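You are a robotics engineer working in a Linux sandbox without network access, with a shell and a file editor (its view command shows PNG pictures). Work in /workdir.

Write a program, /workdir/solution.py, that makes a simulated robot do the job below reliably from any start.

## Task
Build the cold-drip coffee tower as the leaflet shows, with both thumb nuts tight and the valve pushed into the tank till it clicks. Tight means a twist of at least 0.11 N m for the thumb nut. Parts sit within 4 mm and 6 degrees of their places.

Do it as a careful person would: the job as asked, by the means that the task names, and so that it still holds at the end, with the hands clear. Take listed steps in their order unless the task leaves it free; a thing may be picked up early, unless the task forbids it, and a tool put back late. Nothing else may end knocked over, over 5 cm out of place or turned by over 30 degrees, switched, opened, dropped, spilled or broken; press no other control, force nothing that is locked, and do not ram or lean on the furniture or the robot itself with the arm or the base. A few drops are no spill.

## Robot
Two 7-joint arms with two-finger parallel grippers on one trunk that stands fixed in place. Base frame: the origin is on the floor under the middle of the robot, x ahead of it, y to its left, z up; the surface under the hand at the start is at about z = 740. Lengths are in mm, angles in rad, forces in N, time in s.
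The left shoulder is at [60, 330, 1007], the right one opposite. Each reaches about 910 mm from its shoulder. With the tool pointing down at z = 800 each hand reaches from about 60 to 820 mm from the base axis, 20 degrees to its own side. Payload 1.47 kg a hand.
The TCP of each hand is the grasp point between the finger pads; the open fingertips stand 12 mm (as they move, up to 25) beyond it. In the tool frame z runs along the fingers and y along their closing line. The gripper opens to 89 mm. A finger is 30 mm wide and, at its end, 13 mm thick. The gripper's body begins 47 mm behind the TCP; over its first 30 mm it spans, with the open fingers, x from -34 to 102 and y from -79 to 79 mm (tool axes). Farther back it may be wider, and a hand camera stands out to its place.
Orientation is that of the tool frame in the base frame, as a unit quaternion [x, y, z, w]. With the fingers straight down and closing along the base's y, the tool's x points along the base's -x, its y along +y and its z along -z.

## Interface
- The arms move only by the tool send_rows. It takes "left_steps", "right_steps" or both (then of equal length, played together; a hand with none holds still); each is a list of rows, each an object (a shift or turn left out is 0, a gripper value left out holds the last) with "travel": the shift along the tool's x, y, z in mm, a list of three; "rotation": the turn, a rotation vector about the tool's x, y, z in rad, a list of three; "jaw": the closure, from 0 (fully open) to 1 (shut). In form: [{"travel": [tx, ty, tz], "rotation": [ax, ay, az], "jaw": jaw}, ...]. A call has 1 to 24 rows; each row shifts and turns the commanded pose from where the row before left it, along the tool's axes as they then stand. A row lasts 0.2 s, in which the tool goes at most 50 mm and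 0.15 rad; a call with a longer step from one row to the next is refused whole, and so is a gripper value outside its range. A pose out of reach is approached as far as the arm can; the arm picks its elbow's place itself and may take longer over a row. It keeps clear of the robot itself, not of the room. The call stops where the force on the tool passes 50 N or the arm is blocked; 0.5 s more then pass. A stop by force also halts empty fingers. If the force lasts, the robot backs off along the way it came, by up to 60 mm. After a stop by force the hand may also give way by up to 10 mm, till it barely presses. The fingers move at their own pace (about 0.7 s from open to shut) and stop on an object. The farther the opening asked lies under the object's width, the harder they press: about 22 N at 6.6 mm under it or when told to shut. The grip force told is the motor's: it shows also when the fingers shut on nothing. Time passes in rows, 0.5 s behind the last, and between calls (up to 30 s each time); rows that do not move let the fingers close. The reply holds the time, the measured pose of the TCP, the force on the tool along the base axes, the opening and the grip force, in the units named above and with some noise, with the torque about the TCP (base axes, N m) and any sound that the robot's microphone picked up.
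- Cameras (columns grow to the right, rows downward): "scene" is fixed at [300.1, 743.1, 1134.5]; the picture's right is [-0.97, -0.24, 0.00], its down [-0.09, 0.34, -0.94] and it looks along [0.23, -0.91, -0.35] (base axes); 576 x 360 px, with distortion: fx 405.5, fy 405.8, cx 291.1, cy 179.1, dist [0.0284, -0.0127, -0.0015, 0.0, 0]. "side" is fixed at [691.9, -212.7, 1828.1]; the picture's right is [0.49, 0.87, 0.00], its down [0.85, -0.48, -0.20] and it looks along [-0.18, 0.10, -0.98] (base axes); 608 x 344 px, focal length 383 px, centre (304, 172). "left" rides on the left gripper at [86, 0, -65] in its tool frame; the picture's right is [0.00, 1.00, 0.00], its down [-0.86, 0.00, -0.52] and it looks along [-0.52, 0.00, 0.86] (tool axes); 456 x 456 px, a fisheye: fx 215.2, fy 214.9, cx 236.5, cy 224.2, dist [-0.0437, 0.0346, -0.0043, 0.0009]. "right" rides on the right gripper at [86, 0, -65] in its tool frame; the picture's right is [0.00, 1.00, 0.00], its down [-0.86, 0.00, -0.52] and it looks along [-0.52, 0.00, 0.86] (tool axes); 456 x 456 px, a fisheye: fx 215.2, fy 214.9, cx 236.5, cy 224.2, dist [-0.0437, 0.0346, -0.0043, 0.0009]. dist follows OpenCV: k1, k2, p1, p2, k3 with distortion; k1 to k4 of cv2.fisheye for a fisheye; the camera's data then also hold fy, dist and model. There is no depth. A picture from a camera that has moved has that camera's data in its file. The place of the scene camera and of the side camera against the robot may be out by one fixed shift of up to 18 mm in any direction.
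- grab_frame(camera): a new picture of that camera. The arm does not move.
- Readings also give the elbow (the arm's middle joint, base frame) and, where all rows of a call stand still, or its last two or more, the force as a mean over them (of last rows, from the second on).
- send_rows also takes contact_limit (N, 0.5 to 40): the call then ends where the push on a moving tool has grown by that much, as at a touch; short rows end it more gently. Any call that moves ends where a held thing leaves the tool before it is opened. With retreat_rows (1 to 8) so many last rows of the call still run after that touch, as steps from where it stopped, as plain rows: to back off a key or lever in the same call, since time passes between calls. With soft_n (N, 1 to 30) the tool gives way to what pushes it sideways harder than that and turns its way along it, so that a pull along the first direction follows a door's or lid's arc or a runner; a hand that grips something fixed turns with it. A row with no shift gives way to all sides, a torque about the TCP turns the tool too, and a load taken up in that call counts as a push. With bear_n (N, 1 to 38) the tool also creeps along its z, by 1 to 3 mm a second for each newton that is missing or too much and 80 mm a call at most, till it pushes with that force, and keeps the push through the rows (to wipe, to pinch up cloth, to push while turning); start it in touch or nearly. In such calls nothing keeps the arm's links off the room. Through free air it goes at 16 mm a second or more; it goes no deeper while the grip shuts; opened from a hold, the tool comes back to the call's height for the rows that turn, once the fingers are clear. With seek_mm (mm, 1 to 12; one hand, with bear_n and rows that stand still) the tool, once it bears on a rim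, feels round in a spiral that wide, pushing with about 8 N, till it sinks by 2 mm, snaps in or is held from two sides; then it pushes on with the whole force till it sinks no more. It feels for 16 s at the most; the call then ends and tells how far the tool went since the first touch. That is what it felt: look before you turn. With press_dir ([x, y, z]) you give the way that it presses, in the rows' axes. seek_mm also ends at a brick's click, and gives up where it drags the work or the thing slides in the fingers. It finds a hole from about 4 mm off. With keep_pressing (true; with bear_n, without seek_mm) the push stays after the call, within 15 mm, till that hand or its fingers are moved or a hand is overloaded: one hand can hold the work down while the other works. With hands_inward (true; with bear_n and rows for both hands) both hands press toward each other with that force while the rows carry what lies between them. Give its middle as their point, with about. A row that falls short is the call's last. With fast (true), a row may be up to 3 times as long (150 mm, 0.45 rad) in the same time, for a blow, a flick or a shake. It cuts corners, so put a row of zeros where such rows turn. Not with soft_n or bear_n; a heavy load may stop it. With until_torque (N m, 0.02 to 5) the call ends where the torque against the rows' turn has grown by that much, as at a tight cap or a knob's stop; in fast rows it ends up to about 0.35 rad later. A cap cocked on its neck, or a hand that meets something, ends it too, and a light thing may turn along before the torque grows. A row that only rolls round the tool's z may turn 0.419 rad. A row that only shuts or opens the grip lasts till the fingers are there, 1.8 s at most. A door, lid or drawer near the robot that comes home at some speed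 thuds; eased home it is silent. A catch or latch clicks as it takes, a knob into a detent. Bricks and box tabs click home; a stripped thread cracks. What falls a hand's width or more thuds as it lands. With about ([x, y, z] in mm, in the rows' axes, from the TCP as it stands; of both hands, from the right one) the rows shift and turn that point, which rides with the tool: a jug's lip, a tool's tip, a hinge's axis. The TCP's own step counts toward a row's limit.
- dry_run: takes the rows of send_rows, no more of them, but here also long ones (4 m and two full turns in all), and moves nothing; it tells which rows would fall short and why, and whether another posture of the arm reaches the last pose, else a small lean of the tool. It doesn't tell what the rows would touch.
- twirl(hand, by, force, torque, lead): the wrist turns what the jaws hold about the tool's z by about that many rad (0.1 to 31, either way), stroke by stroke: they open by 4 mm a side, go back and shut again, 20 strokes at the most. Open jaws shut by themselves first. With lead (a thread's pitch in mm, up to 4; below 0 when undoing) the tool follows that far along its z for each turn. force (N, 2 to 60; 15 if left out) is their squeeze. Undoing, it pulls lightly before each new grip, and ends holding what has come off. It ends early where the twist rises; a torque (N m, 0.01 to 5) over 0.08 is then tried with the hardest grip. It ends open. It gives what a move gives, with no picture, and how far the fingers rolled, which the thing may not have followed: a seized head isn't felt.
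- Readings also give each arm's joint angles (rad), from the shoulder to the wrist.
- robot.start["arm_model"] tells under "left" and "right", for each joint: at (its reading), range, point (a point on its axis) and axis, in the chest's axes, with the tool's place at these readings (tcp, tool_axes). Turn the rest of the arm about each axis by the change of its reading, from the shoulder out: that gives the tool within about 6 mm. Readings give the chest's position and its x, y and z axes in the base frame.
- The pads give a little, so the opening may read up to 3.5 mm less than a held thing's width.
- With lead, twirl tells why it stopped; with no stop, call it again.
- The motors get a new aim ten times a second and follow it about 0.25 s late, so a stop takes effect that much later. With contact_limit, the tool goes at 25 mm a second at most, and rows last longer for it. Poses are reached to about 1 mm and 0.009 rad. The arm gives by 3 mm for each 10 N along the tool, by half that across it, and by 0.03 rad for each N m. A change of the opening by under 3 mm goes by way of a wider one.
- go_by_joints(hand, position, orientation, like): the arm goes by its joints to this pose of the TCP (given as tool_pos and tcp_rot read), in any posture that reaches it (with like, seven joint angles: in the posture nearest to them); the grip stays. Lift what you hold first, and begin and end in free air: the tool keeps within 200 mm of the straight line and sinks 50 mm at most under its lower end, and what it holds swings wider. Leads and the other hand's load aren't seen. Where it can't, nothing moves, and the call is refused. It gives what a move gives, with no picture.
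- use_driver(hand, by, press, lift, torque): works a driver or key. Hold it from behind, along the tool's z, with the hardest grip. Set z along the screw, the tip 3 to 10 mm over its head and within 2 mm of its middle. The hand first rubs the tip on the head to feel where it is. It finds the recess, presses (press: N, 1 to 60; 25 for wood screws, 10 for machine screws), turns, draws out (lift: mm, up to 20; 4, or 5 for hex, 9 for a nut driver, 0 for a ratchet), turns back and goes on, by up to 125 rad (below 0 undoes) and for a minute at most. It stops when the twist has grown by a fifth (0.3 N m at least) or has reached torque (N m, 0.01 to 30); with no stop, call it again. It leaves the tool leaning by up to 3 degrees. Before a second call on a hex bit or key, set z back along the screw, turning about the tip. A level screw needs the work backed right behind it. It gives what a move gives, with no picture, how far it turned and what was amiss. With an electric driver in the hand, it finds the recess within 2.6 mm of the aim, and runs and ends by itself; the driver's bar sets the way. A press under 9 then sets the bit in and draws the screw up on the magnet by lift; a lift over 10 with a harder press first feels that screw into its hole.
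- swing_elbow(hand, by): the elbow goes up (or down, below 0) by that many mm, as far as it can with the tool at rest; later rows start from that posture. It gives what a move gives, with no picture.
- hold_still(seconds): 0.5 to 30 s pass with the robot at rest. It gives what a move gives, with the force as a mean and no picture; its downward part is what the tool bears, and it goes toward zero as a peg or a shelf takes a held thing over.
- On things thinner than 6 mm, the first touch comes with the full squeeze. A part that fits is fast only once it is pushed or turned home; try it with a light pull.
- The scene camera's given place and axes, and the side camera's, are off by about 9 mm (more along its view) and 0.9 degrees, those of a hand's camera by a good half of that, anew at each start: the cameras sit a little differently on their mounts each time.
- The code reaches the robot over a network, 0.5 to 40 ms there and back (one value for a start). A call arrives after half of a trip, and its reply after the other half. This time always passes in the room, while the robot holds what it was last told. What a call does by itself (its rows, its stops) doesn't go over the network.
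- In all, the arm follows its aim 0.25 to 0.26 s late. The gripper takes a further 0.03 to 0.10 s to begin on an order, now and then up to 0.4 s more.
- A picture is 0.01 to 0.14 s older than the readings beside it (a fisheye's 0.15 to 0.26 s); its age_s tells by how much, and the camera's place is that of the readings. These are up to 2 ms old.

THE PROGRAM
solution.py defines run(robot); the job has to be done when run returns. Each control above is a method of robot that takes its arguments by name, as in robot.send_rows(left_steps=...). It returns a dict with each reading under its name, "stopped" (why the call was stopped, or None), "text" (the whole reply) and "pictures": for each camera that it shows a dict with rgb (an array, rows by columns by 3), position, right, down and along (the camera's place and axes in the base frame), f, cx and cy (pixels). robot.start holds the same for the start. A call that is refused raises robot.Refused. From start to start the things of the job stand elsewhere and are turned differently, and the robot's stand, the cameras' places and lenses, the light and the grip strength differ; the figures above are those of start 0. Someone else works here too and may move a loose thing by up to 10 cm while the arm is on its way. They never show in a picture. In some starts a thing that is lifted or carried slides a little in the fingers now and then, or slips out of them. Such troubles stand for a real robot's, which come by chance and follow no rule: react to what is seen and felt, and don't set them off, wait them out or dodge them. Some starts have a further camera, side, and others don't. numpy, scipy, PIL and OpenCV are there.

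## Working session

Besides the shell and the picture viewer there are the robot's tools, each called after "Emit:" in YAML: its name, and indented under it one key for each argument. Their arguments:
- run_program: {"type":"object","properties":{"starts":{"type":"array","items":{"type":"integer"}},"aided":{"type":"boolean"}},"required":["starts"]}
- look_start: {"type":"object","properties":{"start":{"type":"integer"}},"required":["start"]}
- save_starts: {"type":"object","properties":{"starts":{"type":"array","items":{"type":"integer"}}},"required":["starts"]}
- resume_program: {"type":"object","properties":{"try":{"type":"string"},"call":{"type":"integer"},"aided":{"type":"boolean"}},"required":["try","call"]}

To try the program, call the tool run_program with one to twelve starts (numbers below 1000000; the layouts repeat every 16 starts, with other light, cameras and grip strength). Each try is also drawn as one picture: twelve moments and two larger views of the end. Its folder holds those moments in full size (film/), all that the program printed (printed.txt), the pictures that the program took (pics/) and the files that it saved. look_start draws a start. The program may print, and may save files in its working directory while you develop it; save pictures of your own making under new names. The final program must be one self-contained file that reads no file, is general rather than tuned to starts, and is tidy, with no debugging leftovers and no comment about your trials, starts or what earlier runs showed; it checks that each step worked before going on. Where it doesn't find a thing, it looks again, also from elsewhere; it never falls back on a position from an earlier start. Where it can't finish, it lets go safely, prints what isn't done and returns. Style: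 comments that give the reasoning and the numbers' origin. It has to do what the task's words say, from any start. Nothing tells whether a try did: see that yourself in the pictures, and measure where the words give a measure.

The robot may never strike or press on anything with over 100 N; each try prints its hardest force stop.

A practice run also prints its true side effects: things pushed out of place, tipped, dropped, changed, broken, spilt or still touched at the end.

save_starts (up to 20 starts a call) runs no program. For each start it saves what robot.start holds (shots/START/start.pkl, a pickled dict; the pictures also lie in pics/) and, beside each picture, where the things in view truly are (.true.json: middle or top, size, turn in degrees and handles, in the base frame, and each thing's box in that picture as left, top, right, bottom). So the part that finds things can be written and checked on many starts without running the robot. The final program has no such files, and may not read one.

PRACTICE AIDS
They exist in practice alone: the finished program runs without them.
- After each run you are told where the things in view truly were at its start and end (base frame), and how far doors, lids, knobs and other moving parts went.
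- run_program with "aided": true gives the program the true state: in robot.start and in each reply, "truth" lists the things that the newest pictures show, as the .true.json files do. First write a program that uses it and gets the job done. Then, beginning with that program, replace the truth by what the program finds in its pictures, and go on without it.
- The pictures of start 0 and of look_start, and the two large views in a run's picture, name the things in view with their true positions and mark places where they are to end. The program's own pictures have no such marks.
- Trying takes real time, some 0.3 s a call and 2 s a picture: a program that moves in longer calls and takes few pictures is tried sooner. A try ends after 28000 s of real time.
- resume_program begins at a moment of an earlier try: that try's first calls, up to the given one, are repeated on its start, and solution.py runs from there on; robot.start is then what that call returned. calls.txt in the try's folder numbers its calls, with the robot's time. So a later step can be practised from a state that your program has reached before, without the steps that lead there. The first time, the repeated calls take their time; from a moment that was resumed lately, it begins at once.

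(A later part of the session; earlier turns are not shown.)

```bash
cd /workdir; cat src/10_geometry.py src/20_parts.py
```

```text
import copy
import functools
import itertools
import math
import re

import cv2
import numpy as np
from scipy.optimize import least_squares
from scipy.sparse.csgraph import dijkstra
from scipy.spatial.transform import Rotation

UP = np.array([0.0, 0.0, 1.0])
TABLE = 740.0       # the height of the table top, as the robot's description gives it


class Setback(Exception):
    """A step did not work out, but may at another try; the text says what was seen or felt."""


class Missing(Setback):
    """A thing is not to be seen anywhere on the table."""

    def __init__(self, kind):
        super().__init__(f"the {kind.name} is nowhere to be seen")


class Slip(Setback):
    """A load has left the fingers."""


# ------------------------------------------------------------------ geometry
# A pose is a 4 x 4 matrix in mm; most helpers also take stacks of them.

def unit(v):
    v = np.asarray(v, float)
    return v / (np.linalg.norm(v, axis=-1, keepdims=True) + 1e-12)


def pose(position=(0, 0, 0), turn=(0, 0, 0)):
    """The pose with this position and rotation vector."""
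    position, turn = np.broadcast_arrays(np.asarray(position, float), np.asarray(turn, float))
    out = np.zeros(position.shape[:-1] + (4, 4))
    out[..., :3, :3] = Rotation.from_rotvec(turn.reshape(-1, 3).copy()).as_matrix().reshape(out[..., :3, :3].shape)
    out[..., :3, 3] = position
    out[..., 3, 3] = 1.0
    return out


def spin(angle):
    """A turn about z."""
    return pose(turn=np.multiply.outer(angle, UP))


def pitch(angle):
    """A turn about y."""
    return pose(turn=np.multiply.outer(angle, [0.0, 1.0, 0.0]))


def inverse(frame):
    return np.linalg.inv(frame)


def shifted(frame, by):
    """The pose moved by a vector of the base frame."""
    out = np.array(frame)
    out[..., :3, 3] += by
    return out


def carry(frame, points):
    """Points (n x 3) given in a frame, in that frame's parent."""
    return points @ np.swapaxes(frame[..., :3, :3], -1, -2) + frame[..., None, :3, 3]


def turn_between(a, b):
    """The rotation vector, in base axes, that takes orientation a to b."""
    step = b[..., :3, :3] @ np.swapaxes(a[..., :3, :3], -1, -2)
    return Rotation.from_matrix(step.reshape(-1, 3, 3)).as_rotvec().reshape(step.shape[:-1])


def along_axis(position, axis):
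    """The pose whose z is the axis, reached from upright by the shortest turn."""
    axis = unit(axis)
    about = np.cross(UP, axis) + [1e-9, 0, 0]
    return pose(position, unit(about) * np.arccos(np.clip(axis[..., 2:], -1, 1)))


def lean_of(frame):
    """The angle of a pose's z from the vertical, in degrees."""
    return math.degrees(math.acos(np.clip(frame[2, 2], -1, 1)))


def heading_of(frame):
    return math.atan2(frame[1, 0], frame[0, 0])


def apart(a, b):
    return float(np.linalg.norm(a[:3, 3] - b[:3, 3]))


def sweep(a, b):
    """About how far the hand's outermost point, 110 mm from the TCP, goes between two poses."""
    cosine = (np.sum(a[..., :3, :3] * b[..., :3, :3], (-1, -2)) - 1) / 2
    return np.linalg.norm((a - b)[..., :3, 3], axis=-1) + 110 * np.arccos(np.clip(cosine, -1, 1))


def steps_between(a, b, step):
    """Poses on the straight way from a to b, at most step mm and 0.12 rad apart; a is left out."""
    shift, turn = (b - a)[:3, 3], a[:3, :3].T @ turn_between(a, b)
    count = max(1, math.ceil(np.linalg.norm(shift) / step), math.ceil(np.linalg.norm(turn) / 0.12))
    return [shifted(a @ pose(turn=turn * i / count), shift * i / count) for i in range(1, count + 1)]


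# ------------------------------------------------------------------ shapes

# What a surface looks like; each is one bit in a picture's colour map. Glass has no colour.
GLASS, BRASS, WOOD, RED, DARK, SLATE, PALE, PAPER = 0, 1, 2, 4, 8, 16, 32, 64


def circle(radius, z, count=None):
    """Points on a level circle, each with its tangent: n x 6."""
    count = count or 8 + 2 * int(radius / 4)
    angles = (np.arange(count) + 0.5) * 2 * math.pi / count
    cos, sin = np.cos(angles), np.sin(angles)
    return np.c_[radius * cos, radius * sin, np.full(count, z), -sin, cos, np.zeros(count)]


class Rod:
    """An upright cylinder, tube (with bore) or cone (with top, its upper radius).

    shows names those of its edges that stand out in pictures: foot, side, top and bore.
    """

    def __init__(self, radius, low, high, colour, shows="", bore=0.0, top=None, x=0.0, y=0.0):
        top = radius if top is None else top
        self.colour, self.bore, self.core = colour, bore, min(radius, top)
        self.centre = np.array([x, y, (low + high) / 2])
        self.half = np.array([max(radius, top)] * 2 + [(high - low) / 2])
        shift, slope = np.array([x, y, 0.0]), (top - radius) / (high - low)
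        rings = {"foot": (radius, low), "top": (top, high), "bore": (bore, high)}
        self.edges = [circle(*rings[name]) + np.r_[shift, 0, 0, 0] for name in rings if name in shows]
        count = 2 + min(4, int((high - low) / 10))
        heights = low + (np.arange(count) + 0.5) / count * (high - low)
        self.sides = [(x, y, z, radius + slope * (z - low), slope, side)
                      for z in heights for side in (-1, 1) if "side" in shows]
        # Spots on the surface, each with its normal; faces under 5 mm wide blur into their neighbours.
        around = circle(1, 0, 10)[:, :3]
        spots = [np.c_[around * (radius + top) / 2 + self.centre, around]] * (high - low > 5)
        spots += [np.c_[around * (end + bore) / 2 + shift + z * UP, 0 * around + up * UP]
                  for end, z, up in ((top, high, 1), (radius, low, -1)) if end - bore > 3]
        self.spots = np.vstack(spots)
        self.skin = shift + np.vstack([circle(radius + slope * (z - low), z, 12 if top > 8 else 4)[:, :3]
                                       for z in np.linspace(low, high, 2 + int((high - low) / 20))] + [low * UP])

    def sideways(self, points):
        return np.hypot(points[..., 0], points[..., 1]) - self.half[0]

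    def crossing(self, points, rays, enter, leave):
        """Whether rays meet the wall between two of their parameters."""
        x, y, dx, dy = points[..., 0], points[..., 1], rays[..., 0], rays[..., 1]
        nearest = np.clip(-(x * dx + y * dy) / (dx * dx + dy * dy), enter, leave)
        near, first, last = ((x + t * dx) ** 2 + (y + t * dy) ** 2 for t in (nearest, enter, leave))
        return (near < (self.core - 0.5) ** 2) & (np.maximum(first, last) > (self.bore + 0.5) ** 2)


class Slab:
    """A box; shows names the edges that stand out in pictures: foot and top.

    Where its edges are rounded off, the top ones show lower by bevel.
    """

    def __init__(self, length, width, low, high, colour, shows="", bevel=0.0, x=0.0, y=0.0):
        self.colour, self.sides = colour, []
        self.centre = np.array([x, y, (low + high) / 2])
        self.half = np.array([length, width, high - low]) / 2
        counts = [2 + int(math.sqrt(size) / 1.6) for size in (length, width)]
        xs, ys = ((np.arange(n) + 0.5) / n * 2 - 1 for n in counts)
        rim = np.array([(u, side, 1, 1, 0, 0) for u in xs for side in (-1, 1)]
                       + [(side, v, 1, 0, 1, 0) for v in ys for side in (-1, 1)])
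        self.edges = [rim * [length / 2, width / 2, z, 1, 1, 1] + [x, y, 0, 0, 0, 0]
                      for name, z in (("foot", low), ("top", high - bevel)) if name in shows]
        self.spots = np.array([(*self.centre + self.half * (u, v, 1), *UP) for u in xs for v in ys[[0, -1]]])
        self.skin = self.centre + self.half * np.array(
            [(u, v, w) for u in np.linspace(-1, 1, 9) for v in (-1, 0, 1) for w in (-1, 1)])

    def sideways(self, points):
        x, y = (np.abs(points[..., i]) - self.half[i] for i in (0, 1))
        return np.hypot(np.maximum(x, 0), np.maximum(y, 0)) + np.minimum(np.maximum(x, y), 0)

    def crossing(self, points, rays, enter, leave):
        for axis in (0, 1):
            enter, leave = clip_rays(points[..., axis], rays[..., axis], self.half[axis], enter, leave)
        return enter < leave


def clip_rays(start, rate, half, enter, leave):
    """Narrows the rays' parameters to a layer; 0.5 mm of skin is spared, so a face doesn't hide itself."""
    middle, reach = -start / rate, float(half - 0.5) / np.abs(rate)
    return np.maximum(enter, middle - reach), np.minimum(leave, middle + reach)


def resting(*ways):
    """Ways to lie, each (degrees from upright, height over the table), as the spots that at_rest takes."""
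    return np.array([(0, 0, 0, height, math.radians(lean), 0) for lean, height in ways])


class Kind:
    """A kind of thing, built of solids around its own z, with z = 0 at its foot.

    The first solid, the key, gives the thing away in pictures, where at least the share tinge of it
    shows its colour; waist numbers the solid that is gripped. rests lists the ways in which the thing
    can lie. marks are further edges on it.
    """

    def __init__(self, name, solids, rests=((0, 0),), marks=(), waist=0, tinge=0.55, round_=True):
        self.name, self.solids, self.tinge, self.round = name, solids, tinge, round_
        self.rests = resting(*rests)
        self.edges = np.vstack([edge for solid in solids for edge in solid.edges] + list(marks))
        self.sides = np.array([side for solid in solids for side in solid.sides]).reshape(-1, 6)
        self.skin = np.vstack([solid.skin for solid in solids])
        self.middle = (self.skin.min(0) + self.skin.max(0)) / 2
        self.size = np.linalg.norm(self.skin - self.middle, axis=1).max()
        self.key, self.waist = solids[0], solids[waist]
        self.width = 2 * self.waist.half[1]
        self.spots = np.vstack([solid.spots for solid in solids[:None if round_ else 1] if solid.colour == self.key.colour])

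    def distance(self, points):
        """Signed distance of points, given in the thing's frame, from it."""
        best = np.inf
        for solid in self.solids:
            local = points - solid.centre
            side, end = solid.sideways(local), np.abs(local[..., 2]) - solid.half[2]
            outside = np.hypot(np.maximum(side, 0), np.maximum(end, 0))
            best = np.minimum(best, outside + np.minimum(np.maximum(side, end), 0))
        return best

    def hides(self, points, eye):
        """Whether the thing stands between points and an eye, all given in its frame."""
        points = points.astype(np.float32)
        rays, hidden = (eye + 1e-3 - points).astype(np.float32), np.zeros(points.shape[:-1], bool)
        for solid in self.solids:
            if solid.colour != GLASS:
                local = points - solid.centre.astype(np.float32)
                enter, leave = clip_rays(local[..., 2], rays[..., 2], solid.half[2], 0.0, 1.0)
                hidden |= (enter < leave) & solid.crossing(local, rays, enter, leave)
        return hidden

    def outline(self, eyes):
        """Edge points and their tangents (n x k x 6) as eyes (n x 1 x 3) in the thing's frame see them."""
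        x, y, z, radius, slope, side = self.sides.T
        dx, dy = eyes[..., 0] - x, eyes[..., 1] - y
        # A cone's side turns out of sight where its normal is square to the line of sight.
        cosine = (radius + slope * (eyes[..., 2] - z)) / np.hypot(dx, dy)
        angle = np.arctan2(dy, dx) + side * np.arccos(np.clip(cosine, -1, 1))
        cos, sin = np.cos(angle), np.sin(angle)
        sides = np.stack([x + radius * cos, y + radius * sin, z + 0 * cos, slope * cos, slope * sin, 1 + 0 * cos], -1)
        fixed = np.broadcast_to(self.edges, (len(eyes),) + self.edges.shape)
        return np.hstack([fixed, sides]), np.hstack([np.ones(fixed.shape[:2], bool), np.abs(cosine) < 0.9])

    def balls(self, frame):
        return np.c_[carry(frame, self.skin), np.zeros(len(self.skin))]


class Thing:
    """A thing of some kind, at the pose where it was last seen."""

    def __init__(self, kind, frame):
        self.kind, self.pose = kind, frame

    @property
    def middle(self):
        return self.pose[:3, :3] @ self.kind.middle + self.pose[:3, 3]


# ------------------------------------------------------------------ the things
# All sizes are in mm, measured on the parts in close pictures.

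POSTS = (-66.0, 66.0)       # the stand's two rods, along its x
RISERS = (15.0, 110.0)      # the two pairs of blocks on which the shelves lie, along their board's x


def leaning(*angles):
    return [(angle, 0) for angle in angles]


def shelf(name, colour, hole):
    holes = [circle(20.5, 11)] + [circle(hole, 11) + [x, 0, 0, 0, 0, 0] for x in POSTS]
    return Kind(name, [Slab(168, 58, 0, 11, colour, "top foot")], rests=((0, 20), (0, 8), (0, 0)), marks=holes, round_=False)


def board(name, fittings):
    return Kind(name, [Slab(320, 240, 0, 8, SLATE, "top", bevel=1.3)] + fittings, round_=False)


STAND = Kind("stand", [Slab(174.2, 109.2, 0, 22, WOOD, "top foot", bevel=0.8),
                       Rod(34, 22, 28, BRASS, "top bore", bore=30)]
             + [Rod(radius, low, high, BRASS, "side", x=x) for x in POSTS
                for radius, low, high in ((7.25, 22, 135), (4.75, 135, 225), (2.5, 225, 248))],
             round_=False)
OAK_SHELF, BLACK_SHELF = shelf("oak shelf", WOOD, 5.75), shelf("black shelf", DARK, 3.75)
CARAFE = Kind("carafe", [Rod(28.3, 59, 69, WOOD, "top foot", bore=28), Rod(28, 0, 75, GLASS, "top foot side")],
              rests=leaning(0, 90), waist=1)
CHAMBER = Kind("grounds chamber", [Rod(26, 36, 40, BRASS, "top foot bore", bore=20), Rod(3.3, 0, 9, GLASS),
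                                   Rod(3.3, 9, 18, GLASS, top=20), Rod(20.1, 18, 70, GLASS, "top side")],
               rests=leaning(0, 48, 72, 102), waist=3)
FILTER = Kind("filter disc", [Rod(16, 0, 4, PALE, "top"), Rod(2.5, 4, 25, PALE, "side"),
                              Rod(5.8, 25, 38, PALE, "top side")], rests=leaning(0, 106), waist=2)
SPREADER = Kind("drip spreader", [Rod(21, 7, 17.3, PALE, "top foot side"), Rod(16, 0, 7, PALE, "foot")],
                marks=[circle(15, 17.3)], rests=leaning(0, 180))
NUT = Kind("thumb nut", [Rod(12.25, 0, 15.3, BRASS, "top foot side"), Rod(12.25, 15.3, 18.2, BRASS, "top", top=9.1)],
           marks=[circle(2.8, 0)], rests=leaning(0, 90))
TANK = Kind("water tank", [Rod(19.8, 15, 27.3, BRASS, "top bore side", bore=8), Rod(11, 7, 15, BRASS, top=19.8),
                           Rod(2, 0, 7, BRASS, top=4), Rod(29.3, 27.3, 97.3, GLASS, "top foot side")],
            rests=leaning(0, 51, 90), waist=3, tinge=0.12)
VALVE = Kind("drip valve", [Rod(5.7, 103, 122.7, RED, "top foot side"), Rod(2.9, 14, 103, BRASS, "side"),
                            Rod(3.7, 6, 14, DARK, "top foot side"), Rod(1, 0, 6, DARK, top=3.7)], rests=leaning(0, 89))
LID = Kind("tank lid", [Rod(29, 7, 17.2, DARK, "foot side bore", bore=6.75), Rod(25, 0, 7, DARK, "foot")],
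           marks=[circle(29, 15.5), circle(27.3, 17.2)], rests=leaning(0, 180))
SHELF_BOARD = board("shelf board", [Slab(50, 10, 8, 20, SLATE, x=x, y=y) for x in RISERS for y in (-42, 42)])
GLASS_BOARD = board("glassware board", [Rod(8.5, 8, 44, SLATE, "top side", x=60, y=-60),
                                        Rod(25, 8, 36, SLATE, "top bore", bore=20, x=110, y=48),
                                        Rod(25, 8, 44, SLATE, "top bore", bore=20, x=2, y=63)])
# The leaflet's frame lies in the sheet, at its lower edge; the dark picture "from above" gives it away.
LEAFLET = Kind("leaflet", [Slab(107.5, 68, -2, 1, DARK | WOOD, "top", x=120.5, y=49),
                           Slab(420, 306, -6, 0, PAPER, "top", y=153)], rests=((60, -3),), round_=False)
TRAY = Kind("scrap tray", [Slab(170, 140, 0, 30, RED, "top")], round_=False)
# The top of a rod's middle length as something to grip; it is made wider, to tell it from the stand as an obstacle.
HANDLE = Kind("rod", [Rod(9, 0, 30, BRASS, "top")])
SPOT = Kind("spot", [Rod(3.5, 0, 4, GLASS, "top")])       # a point to put the shut fingers on
PLATFORMS, SHELVES = (SHELF_BOARD, GLASS_BOARD, STAND), (OAK_SHELF, BLACK_SHELF)
STEADY = *SHELVES, CARAFE, FILTER, SPREADER, NUT, LID       # these stand safely on their own feet


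class Step:
    """A part, the part that takes it in, and where: x along the stand, heights of its foot over the table.

    At entry the foot first meets the tower and at seat it ends; at release, if given, the fingers let go.
    """

    def __init__(self, kind, host, entry, seat, release=None, x=0.0):
        self.kind, self.host, self.entry, self.seat, self.x = kind, host, entry, seat, x
        self.release = seat if release is None else release


# The leaflet's steps 2 to 11; step 1 is the stand itself. The fingers don't fit into the chamber, so the
# filter drops the last of its way. A nut is let go where its thread begins.
STEPS = (Step(CARAFE, STAND, 29, 22), Step(OAK_SHELF, STAND, 248, 135), Step(CHAMBER, OAK_SHELF, 146, 110),
         Step(FILTER, CHAMBER, 180, 131, release=155), Step(SPREADER, CHAMBER, 180, 173),
         Step(BLACK_SHELF, STAND, 248, 225), *(Step(NUT, STAND, 248, 236, release=241.7, x=x) for x in POSTS),
         Step(TANK, BLACK_SHELF, 236, 209), Step(VALVE, TANK, 236, 217), Step(LID, TANK, 340, 299))
```

```bash
cd /workdir; cat src/30_arm.py src/40_world.py
```

```text
# ------------------------------------------------------------------ the arms

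JAW_OPEN = 88.9
REACH = 641.0       # upper arm and forearm add up to 648 mm; the rest is kept for small corrections
TOUCH = 4.0         # N that count as a touch; the force reading scatters by 0.7 N
TOOL_DOWN = pitch(math.pi)        # fingers down, camera on the robot's side


def finger_tip(gap):
    """How far the tips stand beyond the TCP: 12 mm when open, and they swing on links of 55 mm."""
    return math.sqrt(55.0 ** 2 - (35.5 - (JAW_OPEN - gap) / 2) ** 2) - 30.0


def hand_balls(gap):
    """The gripper as balls (x, y, z, radius) in the tool frame: (fingers, body)."""
    tip, fingers, body = finger_tip(gap), [], []
    for side in (-1, 1):
        fingers += [(x, side * (gap / 2 + 3.2), tip - 3 - back, 3.2)
                    for x in (-12, -4, 4, 12) for back in (0, 8, 16, 24, 32)]
        fingers += [(x, side * (gap / 2 + 7), tip - back, 6.5) for x in (-4, 4) for back in (10, 20, 30)]
        body += [(x, side * (gap / 2 + 12), tip - 46, 11) for x in (-5, 5)]
        body += [(0, side * (gap / 2 + 21), tip - 58, 11), (0, side * 70, -56, 13), (0, side * 68, -74, 15)]
        body += [(x, side * y, -63, 16) for x in (-15, 0, 15) for y in (11, 34)]
        body += [(0, side * 12, -92, 35)]
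    body += [(0, 0, -125, 39), (0, 0, -160, 42), (0, 0, -200, 46), (0, 0, -250, 52)]
    body += [(-46, 0, -95, 18), (-46, 0, -110, 18)]                                     # plug box
    body += [(93, 0, -81, 21), (45, 0, -116, 7), (57, 0, -108, 7), (69, 0, -101, 7)]    # camera, bracket
    return np.array(fingers, float), np.array(body, float)


def hand_outline(gap):
    """What the hand's own camera sees of it, as the corners of some boxes in the tool frame."""
    tip, half = finger_tip(gap), gap / 2
    boxes = [((-15, 15), (half, half + 7), (tip - 38, tip)), ((-8, 8), (half, half + 14), (tip - 38, tip - 3)),
             ((-16, 16), (half + 1, half + 24), (tip - 58, tip - 36)), ((-20, 20), (half - 8, half + 32), (-75, tip - 52))]
    # The body comes in strips, since a fisheye bends its long edge.
    boxes += [((-30, 33), (y, y + 12.5), (-110, -47)) for y in np.arange(0, 50, 12.5)]
    return [np.array(list(itertools.product(x, np.multiply(y, side), z))) for x, y, z in boxes for side in (-1, 1)]


class Arm:
    """One arm: its kinematics, its last readings and its plain moves."""

    def __init__(self, robot, side, readings):
        self.robot, self.side, self.readings = robot, side, readings
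        model = robot.start["arm_model"][side]
        chest = np.eye(4)
        chest[:3, :3] = np.array(robot.start["chest axes"]).T
        chest[:3, 3] = robot.start["chest position"]
        self.at = np.array(model["at"])
        self.low, self.high = np.array(model["range"]).T
        self.points = carry(chest, np.array(model["point"]))
        self.axes = unit(np.array(model["axis"]) @ chest[:3, :3].T)
        tool = np.eye(4)
        tool[:3, :3] = Rotation.from_matrix(np.array(model["tool_axes"]).T).as_matrix()
        tool[:3, 3] = model["tcp"]
        self.tool_at = chest @ tool
        self.shoulder = self.points[0]
        self.aim = self.tool        # the commanded pose, which rows add to
        self.load = self.grip = None        # the thing held, and its pose in the tool frame
        self.fallen = None                  # a load that was lost and has not been looked for yet
        self.clicked = False                # whether a catch was heard since this was last reset

    def read(self, name):
        return self.readings[f"{self.side}_{name}"]

    @property
    def tool(self):
        return pose(self.read("tool_pos"), Rotation.from_quat(self.read("tcp_rot")).as_rotvec())

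    @property
    def joints(self):
        return np.array(self.read("joint angles"))

    @property
    def gap(self):
        return self.read("finger_gap")

    def forward(self, joints):
        """Tool poses, and each joint's point and axis, for a stack of postures."""
        count = len(joints)
        turn, shift = np.tile(np.eye(3), (count, 1, 1)), np.zeros((count, 3))
        points, axes = np.empty((count, 7, 3)), np.empty((count, 7, 3))
        for i in range(7):
            points[:, i], axes[:, i] = turn @ self.points[i] + shift, turn @ self.axes[i]
            cross = np.cross(np.eye(3), self.axes[i])
            angle = (joints[:, i] - self.at[i])[:, None, None]
            turn = turn @ (np.eye(3) + np.sin(angle) * cross + (1 - np.cos(angle)) * (cross @ cross))
            shift = points[:, i] - turn @ self.points[i]
        moved = np.tile(np.eye(4), (count, 1, 1))
        moved[:, :3, :3], moved[:, :3, 3] = turn, shift
        return moved @ self.tool_at, points, axes

    def stretch(self, tools):
        """The least distance of the wrist from the shoulder for some tool poses.

        By the arm's model the wrist lies 247 mm behind the TCP and 76 mm off the tool's axis.
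        """
        away = self.shoulder - tools[..., :3, 3] + 247 * tools[..., :3, 2]
        along = np.sum(away * tools[..., :3, 2], -1)
        return np.hypot(np.sqrt(np.sum(away ** 2, -1) - along ** 2) - 76, along)

    def solve(self, tools, seeds=None):
        """Postures for a stack of tool poses, and which of them are sound.

        Without seeds the elbow is drawn upward, away from the things on the table.
        Sound means: reached, off the joint limits and short of full stretch.
        """
        if seeds is None:
            away = tools[:, :3, 3] - 150 * tools[:, :3, 2] - self.shoulder
            joints = np.tile([0.0, 0.2, 0.0, 1.8, 0.0, 1.2, 0.0], (len(tools), 1))
            joints[:, 0] = np.arctan2(away[:, 1], away[:, 0]) * np.sign(self.axes[0, 2])
            reached, _, axes = self.forward(joints)
            twist = np.swapaxes(reached[:, :3, :3], 1, 2) @ tools[:, :3, :3]
            joints[:, 6] = (np.arctan2(twist[:, 1, 0] - twist[:, 0, 1], twist[:, 0, 0] + twist[:, 1, 1])
                            * np.sum(axes[:, 6] * reached[:, :3, 2], 1))
            pulls = [0.02] * 12 + [0.002] * 6 + [0.0] * 12
        else:
            joints, pulls = np.array(np.broadcast_to(seeds, (len(tools), 7))), [0.0] * 14
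        liking = np.array([0.0, 0.0, 1.0, 0.0, 0.15, 0.0, 0.1])
        for pull in pulls:
            reached, points, axes = self.forward(joints)
            miss = np.hstack([(tools - reached)[:, :3, 3] / 300, turn_between(reached, tools)])
            rates = np.concatenate([np.cross(axes, reached[:, None, :3, 3] - points) / 300, axes], 2)
            normal = rates @ np.swapaxes(rates, 1, 2) + np.diag(pull * liking + 1e-3)
            step = np.linalg.solve(normal, rates @ miss[..., None] - (pull * liking * joints)[..., None])[..., 0]
            step *= np.minimum(1, 0.4 / (np.abs(step).max(1, keepdims=True) + 1e-9))
            joints = np.clip(joints + step, self.low + 0.12, self.high - 0.12)
        stretch = np.linalg.norm(points[:, 4] - self.shoulder, axis=1)
        return joints, (np.abs(miss).max(1) < 2e-3) & (stretch < REACH) & (np.abs(joints[:, 2]) < 1.5)

    def link_balls(self, points, axes):
        """Upper arm, forearm and wrist as balls, from the joints' points and axes: (centres, radii)."""
        elbow, wrist = points[:, 3:4], points[:, 4:5]
        straight = elbow + np.array([[0.0], [0.2], [0.4]]) * (wrist - elbow)
        # Pictures from above show the elbow's housing and the forearm bent outward; the arms mirror each other.
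        axes = axes * np.sign(self.shoulder[1])
        back, out, radii = np.array([(0, -8, 56), (0, 62, 54), (55, 70, 42), (110, 64, 40), (160, 35, 45)]).T
        bent = wrist + back[:, None] * axes[:, 4:5] + out[:, None] * axes[:, 5:6]
        centres = np.hstack([(self.shoulder + elbow) / 2, elbow + 55 * axes[:, 3:4], straight, bent])
        return centres, np.r_[70.0, 65, 75, 68, 58, radii]

    def call(self, name, **arguments):
        reply = getattr(self.robot, name)(**arguments)
        self.readings.update(reply)
        self.clicked |= bool(re.search("heard:.*(click|snap)", reply["text"]))
        # The opening reads up to 3.5 mm under the width of what is held.
        if self.load and self.gap < self.load.kind.width - 5:
            self.fallen, self.load, self.aim = self.load, None, self.tool
            self.fallen.pose = self.tool @ self.grip
            raise Slip(f"the {self.fallen.kind.name} has left the fingers")
        return reply

    def play(self, poses, **options):
        """Plays one row to each of some poses."""
        rows, before = [], self.aim
        for after in poses:
            step = inverse(before) @ after
            rows.append({"travel": step[:3, 3].tolist(),
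                         "rotation": Rotation.from_matrix(step[:3, :3]).as_rotvec().tolist()})
            before = after
        calls = math.ceil(len(rows) / 24)
        for i in range(calls):
            some = rows[i * len(rows) // calls:(i + 1) * len(rows) // calls]
            reply = self.call("send_rows", **{f"{self.side}_steps": some}, **options)
            if reply["stopped"]:
                break
        if reply["stopped"] or sweep(self.tool, before) > 9:
            self.aim = self.tool        # the robot goes on from where the tool stands
        elif "contact_limit" in options:
            self.aim = before
        else:
            # Each move ends about 0.5 mm and 0.002 rad off at random, so only a part of that miss is taken to last.
            miss = inverse(before) @ self.tool
            self.aim = before @ pose(0.3 * miss[:3, 3], 0.4 * turn_between(np.eye(4), miss))
        return reply

    def line(self, target, step=30.0, **options):
        """Moves the tool straight to a pose, in rows of at most step mm."""
        return self.play(steps_between(self.aim, target, step), **options)

    def feel(self, target, force=TOUCH):
        """Moves the tool slowly toward a pose till the force on it has grown by so much."""
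        way = unit((target - self.aim)[:3, 3])
        reply = self.line(target, 4, contact_limit=force)
        if reply["stopped"]:
            # At a touch the commanded pose stays on the line, as far along as the tool got.
            self.aim = shifted(target, way * (way @ (self.tool - target)[:3, 3]))
        return reply

    def follow(self, postures, target, step):
        """Leads the tool along straight lines of the joints, and at last exactly to the target."""
        poses = []
        for first, last in zip(postures, postures[1:]):
            tools = self.forward(np.linspace(first, last, 101))[0]
            # A row may turn 0.15 rad; the last two rows of a line are half as long, for the corner.
            rows = np.maximum(np.linalg.norm(np.diff(tools[:, :3, 3], axis=0), axis=1) / step,
                              np.linalg.norm(turn_between(tools[:-1], tools[1:]), axis=1) / 0.13)
            rows = np.append(0, np.cumsum(rows + 1e-6))
            count = math.ceil(rows[-1])
            shares = np.interp(np.r_[0.5, 1:count, count - 0.5, count] / count, rows / rows[-1], np.linspace(0, 1, 101))
            poses += list(self.forward(first + shares[:, None] * (last - first))[0])
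        poses = steps_between(self.aim, poses[0], step) + poses[1:-1]
        return self.play(poses + steps_between(poses[-1], target, step))

    def adopt(self, joints):
        """Takes up a planned posture at the present pose; the tool swings on the way, so it needs free air."""
        try:
            self.call("go_by_joints", hand=self.side, position=self.aim[:3, 3].tolist(), like=joints.tolist(),
                      orientation=Rotation.from_matrix(self.aim[:3, :3]).as_quat().tolist())
        except self.robot.Refused:
            pass        # the posture that it has serves as long as the moves don't fall short

    def open_to(self, gap):
        closure = float(np.clip(1 - gap / JAW_OPEN, 0, 1))
        return self.call("send_rows", **{f"{self.side}_steps": [{"jaw": closure}]})


# ------------------------------------------------------------------ the world and ways through it

TRAVEL_ROOM = 16.0      # mm kept free on fast ways: the arm cuts corners, and far things are known to 3 mm
TRUNK = 140.0           # the bench that carries the arms, and their feet on it, end at this x
ABOVE_LOOSE = 155.0     # a TCP that high passes over the tallest loose thing, the valve of 131 mm in its holder


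class World:
    """The things that have been seen, as obstacles over the table."""

    def __init__(self, things=()):
        self.things = list(things)
        self.front = 0.0        # x of the boards' near edges; the table ends just before them
        self.dead_ends = []     # tool poses at which a grasp has failed

    def of_kind(self, *kinds):
        return [thing for thing in self.things if thing.kind in kinds]

    def clearance(self, centres, radii, skip=(), most=60.0):
        """The least distance of each set of balls (n x k x 3) from the table and the things."""
        radii = np.broadcast_to(radii, centres.shape[:2])
        best = np.minimum(centres[..., 2] - radii - TABLE, most)
        low, high = centres - radii[..., None] - most, centres + radii[..., None] + most
        for thing in self.things:
            corners = carry(thing.pose, thing.kind.skin)
            least, greatest = corners.min(0), corners.max(0)
            near = np.ones(best.shape, bool)
            for axis in (2, 1, 0):
                near &= (low[..., axis] < greatest[axis]) & (high[..., axis] > least[axis])
            if thing not in skip and near.any():
                local = carry(inverse(thing.pose), centres[near])
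                best[near] = np.minimum(best[near], thing.kind.distance(local) - radii[near])
        return best.min(1)

    def room_for(self, tools, balls, skip=()):
        """Clearance of balls (x, y, z, radius) that ride on each of some poses; the robot's trunk counts too."""
        flat, rooms = tools.reshape(-1, 4, 4), [[]]
        for i in range(0, len(flat), 600):
            centres = carry(flat[i:i + 600], balls[:, :3])
            trunk = (centres[..., 0] - balls[:, 3]).min(1) - TRUNK
            rooms.append(np.minimum(self.clearance(centres, balls[:, 3], skip, most=30.0), trunk))
        return np.concatenate(rooms).reshape(tools.shape[:-2])

    def room_for_arm(self, arm, joints):
        """Clearance of the whole arm with its load, in each of some postures."""
        tools, points, axes = arm.forward(joints)
        balls, skip = np.vstack(hand_balls(arm.gap)), ()
        if arm.load:
            balls, skip = np.vstack([balls, arm.load.kind.balls(arm.grip)]), (arm.load,)
        return np.minimum(self.room_for(tools, balls, skip), self.clearance(*arm.link_balls(points, axes), skip, most=30.0))

    def route(self, arm, goal):
        """Postures, joined by straight lines of the joints, that take the arm to a posture unharmed."""
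        ends = np.array([arm.joints, goal])
        rooms, tools = self.room_for_arm(arm, ends), arm.forward(ends)[0]

        def free(joints):
            """Which postures have room enough; near a tight end, it need only grow with the way from there."""
            needed = (rooms - 2 + 0.15 * sweep(arm.forward(joints)[0][:, None], tools)).min(1)
            return self.room_for_arm(arm, joints) > np.minimum(needed, TRAVEL_ROOM)

        plain = apart(*tools) < 120 or not arm.load and tools[:, 2, 3].min() > TABLE + ABOVE_LOOSE
        if plain and self.cheapest_way(arm, ends, np.array([[0, 1]]), free):
            return ends
        for count in (200, 700):
            nodes = self.waypoints(arm, ends, count)
            nodes = np.vstack([ends, nodes[free(nodes)]])
            places = arm.forward(nodes)[0]
            spans = sweep(places[:, None], places[None]) + 40 * np.abs(nodes[:, None] - nodes[None]).max(-1)
            pairs = {(min(i, j), max(i, j)) for i, row in enumerate(spans) for j in np.argsort(row)[1:10]}
            way = self.cheapest_way(arm, nodes, np.array(sorted(pairs | {(0, 1)})), free)
            if way:
                # A second search among the way's own nodes cuts its needless corners.
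                nodes = nodes[[0, 1] + way[1:-1]]
                return nodes[self.cheapest_way(arm, nodes, np.transpose(np.triu_indices(len(nodes), 1)), free)]
        raise Setback("there is no free way for the arm")

    @staticmethod
    def waypoints(arm, ends, count):
        """Postures scattered along the line between two end postures, and some straight above these."""
        random = np.random.default_rng(count)
        places = arm.forward(ends)[0][:, :3, 3]
        along, turned = np.clip(random.uniform(-0.15, 1.15, (2, count, 1)), 0, 1)
        turned = (along + turned * 0.6 - 0.3).clip(0, 1)
        spots = places[0] + along * (places[1] - places[0]) + random.normal(0, 45 + count / 10, (count, 3))
        spots[:, 2] = places[:, 2].min() + random.uniform(0, 1, count) ** 1.7 * (1230 - places[:, 2].min())
        heights = np.multiply.outer(np.arange(25, 330, 25), UP)
        spots = np.vstack([spots, places[0] + heights, places[1] + heights])
        turned = np.vstack([turned, np.repeat([[0.0], [1.0]], len(heights), 0)])
        seeds = ends[0] + turned * (ends[1] - ends[0])
        tools = arm.forward(seeds)[0]
        tools[:, :3, 3] = spots
        joints, sound = arm.solve(tools, seeds)
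        return joints[sound]

    def cheapest_way(self, arm, nodes, pairs, free):
        """The best chain of free edges from node 0 to node 1, as node numbers; empty if there is none.

        A load is best carried low and well over the table, where a fall does the least harm.
        An empty hand is best above all loose things, wherever someone may have put them.
        """
        first, last = nodes[pairs[:, 0]], nodes[pairs[:, 1]]
        ends = [arm.forward(joints)[0] for joints in (first, (first + last) / 2, last)]
        lengths = sweep(ends[0], ends[1]) + sweep(ends[1], ends[2])
        counts = np.ceil(lengths / 18).astype(int) + 1
        edge = np.repeat(np.arange(len(pairs)), counts)
        share = np.concatenate([(np.arange(n) + 0.5) / n for n in counts])[:, None]
        joints = first[edge] + share * (last - first)[edge]
        blocked = np.concatenate([~free(joints[i:i + 1500]) for i in range(0, len(joints), 1500)])
        tools = arm.forward(joints)[0]
        if arm.load:
            load = (tools @ arm.grip)[:, :3, 3]
            risk = 1 + (load[:, 2] - TABLE) / 50 + np.clip(self.front + 70 - load[:, 0], 0, 120) / 10
        else:
            risk = 1 + np.clip(TABLE + ABOVE_LOOSE - tools[:, 2, 3], 0, 50) / 10
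        costs = np.bincount(edge, risk) / counts * lengths + 40
        graph = np.zeros((len(nodes), len(nodes)))
        graph[pairs[:, 0], pairs[:, 1]] = costs * (np.bincount(edge, blocked) == 0)
        before = dijkstra(graph, directed=False, indices=1, return_predecessors=True)[1]
        way = [0]
        while way[-1] != 1 and before[0] >= 0:
            way.append(int(before[way[-1]]))
        return way if before[0] >= 0 else []
```

```bash
cd /workdir; cat src/45_plan.py
```

```text
# ------------------------------------------------------------------ holds, and the ways to and from them

GATE_ROOM = TRAVEL_ROOM + 2
TAKING, LEAVING = 13.0, 7.0     # by how many mm the fingers stand wider than a thing that they come to, or leave
SLANTS = ((0,), (15, -15, 30, -30), (45, -45, 60, -60), (75, -75, 90, -90, 105, -105, 120, -120, 135, -135))


def hand(gap):
    """The whole hand as balls; its body is made 2 mm fatter, as it is known less well than the fingers."""
    fingers, body = hand_balls(min(gap, JAW_OPEN))
    return np.vstack([fingers, body + [0, 0, 0, 2]])


def room_from(kind, holds, balls):
    """Clearance between a thing and balls that ride on some poses in its frame."""
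    return (kind.distance(carry(holds, balls[:, :3])) - balls[:, 3]).min(-1)


@functools.cache
def holds_of(kind, slant):
    """Tool poses in a kind's frame that grip its waist, pitched by slant degrees; the best come first.

    Returns them with their merits, and with the number of the upright line that each has its fingertips on.
    """
    waist, tip = kind.waist, finger_tip(kind.width)
    half = waist.half[2]
    # Rolled by 11 degrees, the pads meet a shelf's diagonal squarely; that adds 40 mm of reach, but it may tip.
    lines = np.array(list(itertools.product((0, 5, -5, 10, -10, 15, -15), (0,)) if kind.round
                          else itertools.product((0, 8, -8, 16, -16, 26, -26, 44, -44, 64, -64), (0, 0.19, -0.19))))
    heights = np.arange(max(-half - 5.5, half - 38), half + 10, 1.0 if half < 10 else 2.0)
    line = np.repeat(np.arange(len(lines)), len(heights))
    (x, roll), z = lines[line].T, np.tile(heights, len(lines))
    holds = (pose(waist.centre, np.outer(roll, [1, 0, 0])) @ pose(np.c_[x, 0 * x, z])
             @ pitch(math.radians(slant)) @ TOOL_DOWN @ pose([0, 0, -tip]))
    # The pads, 30 by 38 mm, touch the waist along a line on either side; cover is the length of it in mm.
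    touch = np.array([(0, side * waist.half[1], up) for side in (-1, 1) for up in np.arange(0.25 - half, half, 0.5)])
    touch = waist.centre + touch + np.outer(x * (not kind.round), [1, 0, 0])[:, None]
    across, _, along = np.moveaxis(carry(inverse(holds), touch), -1, 0)
    on_pad = (np.abs(across) < 14) & (along < tip) & (along > tip - 36)
    cover = on_pad.reshape(len(holds), 2, -1).sum(2).min(1) / 2
    aside = np.abs((across * on_pad).sum(1) / (on_pad.sum(1) + 1e-9))
    merits = (np.minimum(cover, 16) + 0.2 * cover - 0.25 * aside - 0.12 * np.abs(x)
              - 0.08 * abs(slant) - 50 * np.abs(roll))
    good = np.flatnonzero((cover >= 6) & (room_from(kind, holds, hand(kind.width + 5)) > 1.5))
    good = good[np.argsort(-merits[good])]
    return holds[good], merits[good], line[good]


def turns_of(kind, frame):
    """The poses in which a thing looks the same as in one; one of them has its y level."""
    if not kind.round:
        return frame @ spin(np.array([0, math.pi]))
    axis = frame[:3, 2]
    first = math.atan2(axis[1], axis[0]) if lean_of(frame) > 3 else 0.0
    return along_axis(frame[:3, 3], axis) @ spin(first + np.arange(24) * math.pi / 12)


class Visit:
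    """How an arm takes or leaves a thing: the tool's pose there, and the two gates at which free travel ends.

    The empty gate lies back along the fingers, the loaded one straight above. Each has its posture.
    """

    def __init__(self, arm, hold, tools, postures, cost):
        self.arm, self.hold, self.cost, self.merit = arm, hold, cost, 0.0
        self.empty, self.tool, self.loaded = tools
        self.empty_posture, _, self.loaded_posture = postures


def best_visit(world, arm, thing, frames, hold, spare, slack=0.0):
    """The best visit to a thing that is, or is to be, in one of some poses; None if none is free and in reach.

    slack lessens the room asked for: a hold that has been measured must not fail by a hair.
    """
    kind, skip = thing.kind, (thing,)
    opened, shut = hand(kind.width + spare), hand(kind.width)
    frames = frames[arm.stretch(frames @ hold) < REACH]
    frames = frames[world.room_for(frames @ hold, np.vstack([opened, shut]), skip) > 1 - 2 * slack]
    if not len(frames):
        return None
    steps = np.outer(np.arange(0, 280, 10), UP)
    backed, lifted = frames[:, None] @ hold @ pose(-steps), pose(steps) @ frames[:, None]
    # Empty hands travel wide open, so a gate has room for that too.
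    both = np.vstack([opened, hand(JAW_OPEN)])
    out, up = world.room_for(backed, opened, skip), world.room_for(lifted @ hold, shut, skip)
    gates = [np.minimum(world.room_for(backed, both, skip), room_from(kind, hold @ pose(-steps), both)),
             np.minimum(up, world.room_for(lifted, kind.balls(np.eye(4)), skip))]
    back, rise = ((room >= GATE_ROOM).argmax(1) for room in gates)
    # At the first step the fingertips may be just above what the thing stands on; from then on it's sideways room.
    room = np.array([min(out[i, 1:back[i] + 2].min(), up[i, 1:rise[i] + 2].min()) for i in range(len(frames))])
    each = np.arange(len(frames))
    tools = np.stack([backed[each, back], frames @ hold, lifted[each, rise] @ hold], 1)
    stretch = arm.stretch(tools).max(1)
    good = np.flatnonzero((back > 0) & (rise > 0) & (room > 2.5 - slack) & (stretch < REACH - 3 + 3 * slack))
    if not len(good):
        return None
    tools, postures, sound, seeds, elbow_room = tools[good], [], True, None, np.inf
    for stage in range(3):
        seeds, reached = arm.solve(tools[:, stage], seeds)
        elbow_room = np.minimum(elbow_room, world.clearance(*arm.link_balls(*arm.forward(seeds)[1:]), skip))
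        sound = sound & reached & (elbow_room > GATE_ROOM - 2 * slack)
        postures.append(seeds)
    postures = np.stack(postures, 1)
    # A board's edge is known to 2 or 3 mm only, so the fingertips should have room even if they were 4 mm fatter.
    fatter = opened + np.sign(opened) * [4, 4, 0, 0]
    foot_room = world.room_for(shifted(tools[:, 1], 3 * UP), fatter, skip)
    # Room counts most; then come a wrist far from its stop, a bent arm, an upright tool and a short way.
    costs = (-np.minimum(room[good], 8) + 1.5 * np.maximum(3 - foot_room, 0) + 0.15 * np.maximum(45 - elbow_room, 0)
             + 8 * np.maximum(np.abs(postures[..., 6]).max(1) - 2.2, 0)
             + 0.1 * np.maximum(stretch[good] - 605, 0) + 3 * tools[:, 1, 2, 2]
             + np.abs(postures[:, 1] - arm.joints)[:, 3:].max(1) + np.where(sound, 0, np.inf))
    for dead_end, turn in itertools.product(world.dead_ends, (0, math.pi)):
        costs += 12 * np.exp(-sweep(tools[:, 1], dead_end @ spin(turn)) / 20)
    best = costs.argmin()
    return Visit(arm, hold, tools[best], postures[best], costs[best]) if sound[best] else None


def plan_carry(world, arms, thing, place, slants=SLANTS):
    """The visit that takes a thing up in such a way that the same arm can put it in a place; None if there is none."""
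    kind = thing.kind
    ends = (turns_of(kind, thing.pose), TAKING), (turns_of(kind, place), LEAVING)
    for tier in slants:
        options = []
        for slant, arm in itertools.product(tier, arms):
            holds, merits, lines = holds_of(kind, slant)
            # A quick look at the two ends alone sorts out most holds.
            left = np.arange(len(holds))
            for frames, spare in ends:
                tools = frames @ holds[left, None]
                free = arm.stretch(shifted(tools, 20 * UP)) < REACH - 3
                balls = np.vstack([hand(kind.width + spare), hand(kind.width)])
                free[free] = world.room_for(tools[free], balls, (thing,)) > 1
                left = left[free.any(1)]
            for i in left[np.sort(np.unique(lines[left], return_index=True)[1])][:3 if kind.round else 8]:
                leave = best_visit(world, arm, thing, ends[1][0], holds[i], LEAVING)
                take = leave and best_visit(world, arm, thing, ends[0][0], holds[i], TAKING)
                if take:
                    take.merit = merits[i]
                    options.append((take.cost + leave.cost - take.merit, take))
        if options:
            return min(options, key=lambda option: option[0])[1]
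    return None


def resting_places(world, arms, thing):
    """Free and level places for a thing to stand upright in; those that both arms reach best come first."""
    kind = thing.kind
    headings = [0.0] if kind.round else np.arange(6) * math.pi / 6
    x, y, z, heading = np.array(list(itertools.product(
        world.front + np.arange(75, 300, 15), np.arange(-360, 361, 15), TABLE + np.array([0, 8]), headings))).T
    places = pose(np.c_[x, y, z], np.outer(heading, UP))
    # Probes 14 mm over its footprint, and a little beyond, must all be just that far from anything.
    footprint = np.unique(np.vstack([kind.skin[:, :2] + 5 * unit(kind.skin[:, :2]), [0, 0]]).round(), axis=0)
    probes = carry(places, np.c_[footprint, np.full(len(footprint), 14)])
    room = world.clearance(probes.reshape(-1, 1, 3), 0.0, (thing,), most=20.0).reshape(len(places), -1)
    places = places[np.abs(room - 14).max(1) < 0.6]
    if kind in SHELVES:
        risers = world.of_kind(SHELF_BOARD)[0].pose @ pose([[x, 0, 20] for x in RISERS], UP * math.pi / 2)
        places = np.vstack([places, risers[world.room_for(shifted(risers, 5 * UP), kind.balls(np.eye(4)), (thing,)) > 4]])
    tools = shifted(places @ TOOL_DOWN, 40 * UP)
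    costs = (np.maximum(np.max([arm.stretch(tools) for arm in arms], 0), 540) - 2 * world.room_for(tools, hand(JAW_OPEN), (thing,))
             + 0.15 * np.linalg.norm(places[:, :3, 3] - thing.middle, axis=1))
    chosen = []
    for place in places[np.argsort(costs)]:
        if len(chosen) < 8 and all(sweep(place, other) > 50 for other in chosen + [thing.pose]):
            chosen.append(place)
    return chosen


def plan_way(world, arms, thing, seat):
    """How a thing gets to its seat: the visit that takes it up, and the place of a stop on the way; None for none.

    A stop, with a new grip and perhaps the other arm, is worth it where that gives a much better hold.
    """
    kind, origin = thing.kind, thing.pose
    direct = plan_carry(world, arms, thing, seat)
    if direct and (kind not in STEADY or direct.merit > holds_of(kind, 0)[1][0] - 5):
        return direct, None
    stops = resting_places(world, arms, thing)
    for stop in stops[:5 if direct else 8] * (kind in STEADY):
        thing.pose = stop
        onward = plan_carry(world, arms, thing, seat, SLANTS[:2])
        thing.pose = origin
        take = onward and not (direct and direct.merit > onward.merit - 4) and plan_carry(world, arms, thing, stop)
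        if take:
            return take, stop
    # Close to the table the hand can turn by 105 degrees at most. So a thing that stands on its head is first
    # let go a little past lying, from where it settles on its side or on its foot.
    for stop, heading in itertools.product(stops[:4 * (kind.round and lean_of(origin) > 120)], np.arange(4) * math.pi / 2):
        tilted = at_rest(kind, np.array([[*stop[:2, 3], heading, 2, math.radians(80), 0]]), world.things)[0]
        take = plan_carry(world, arms, thing, tilted, SLANTS[-1:])
        if take:
            return take, tilted
    return direct, None
```

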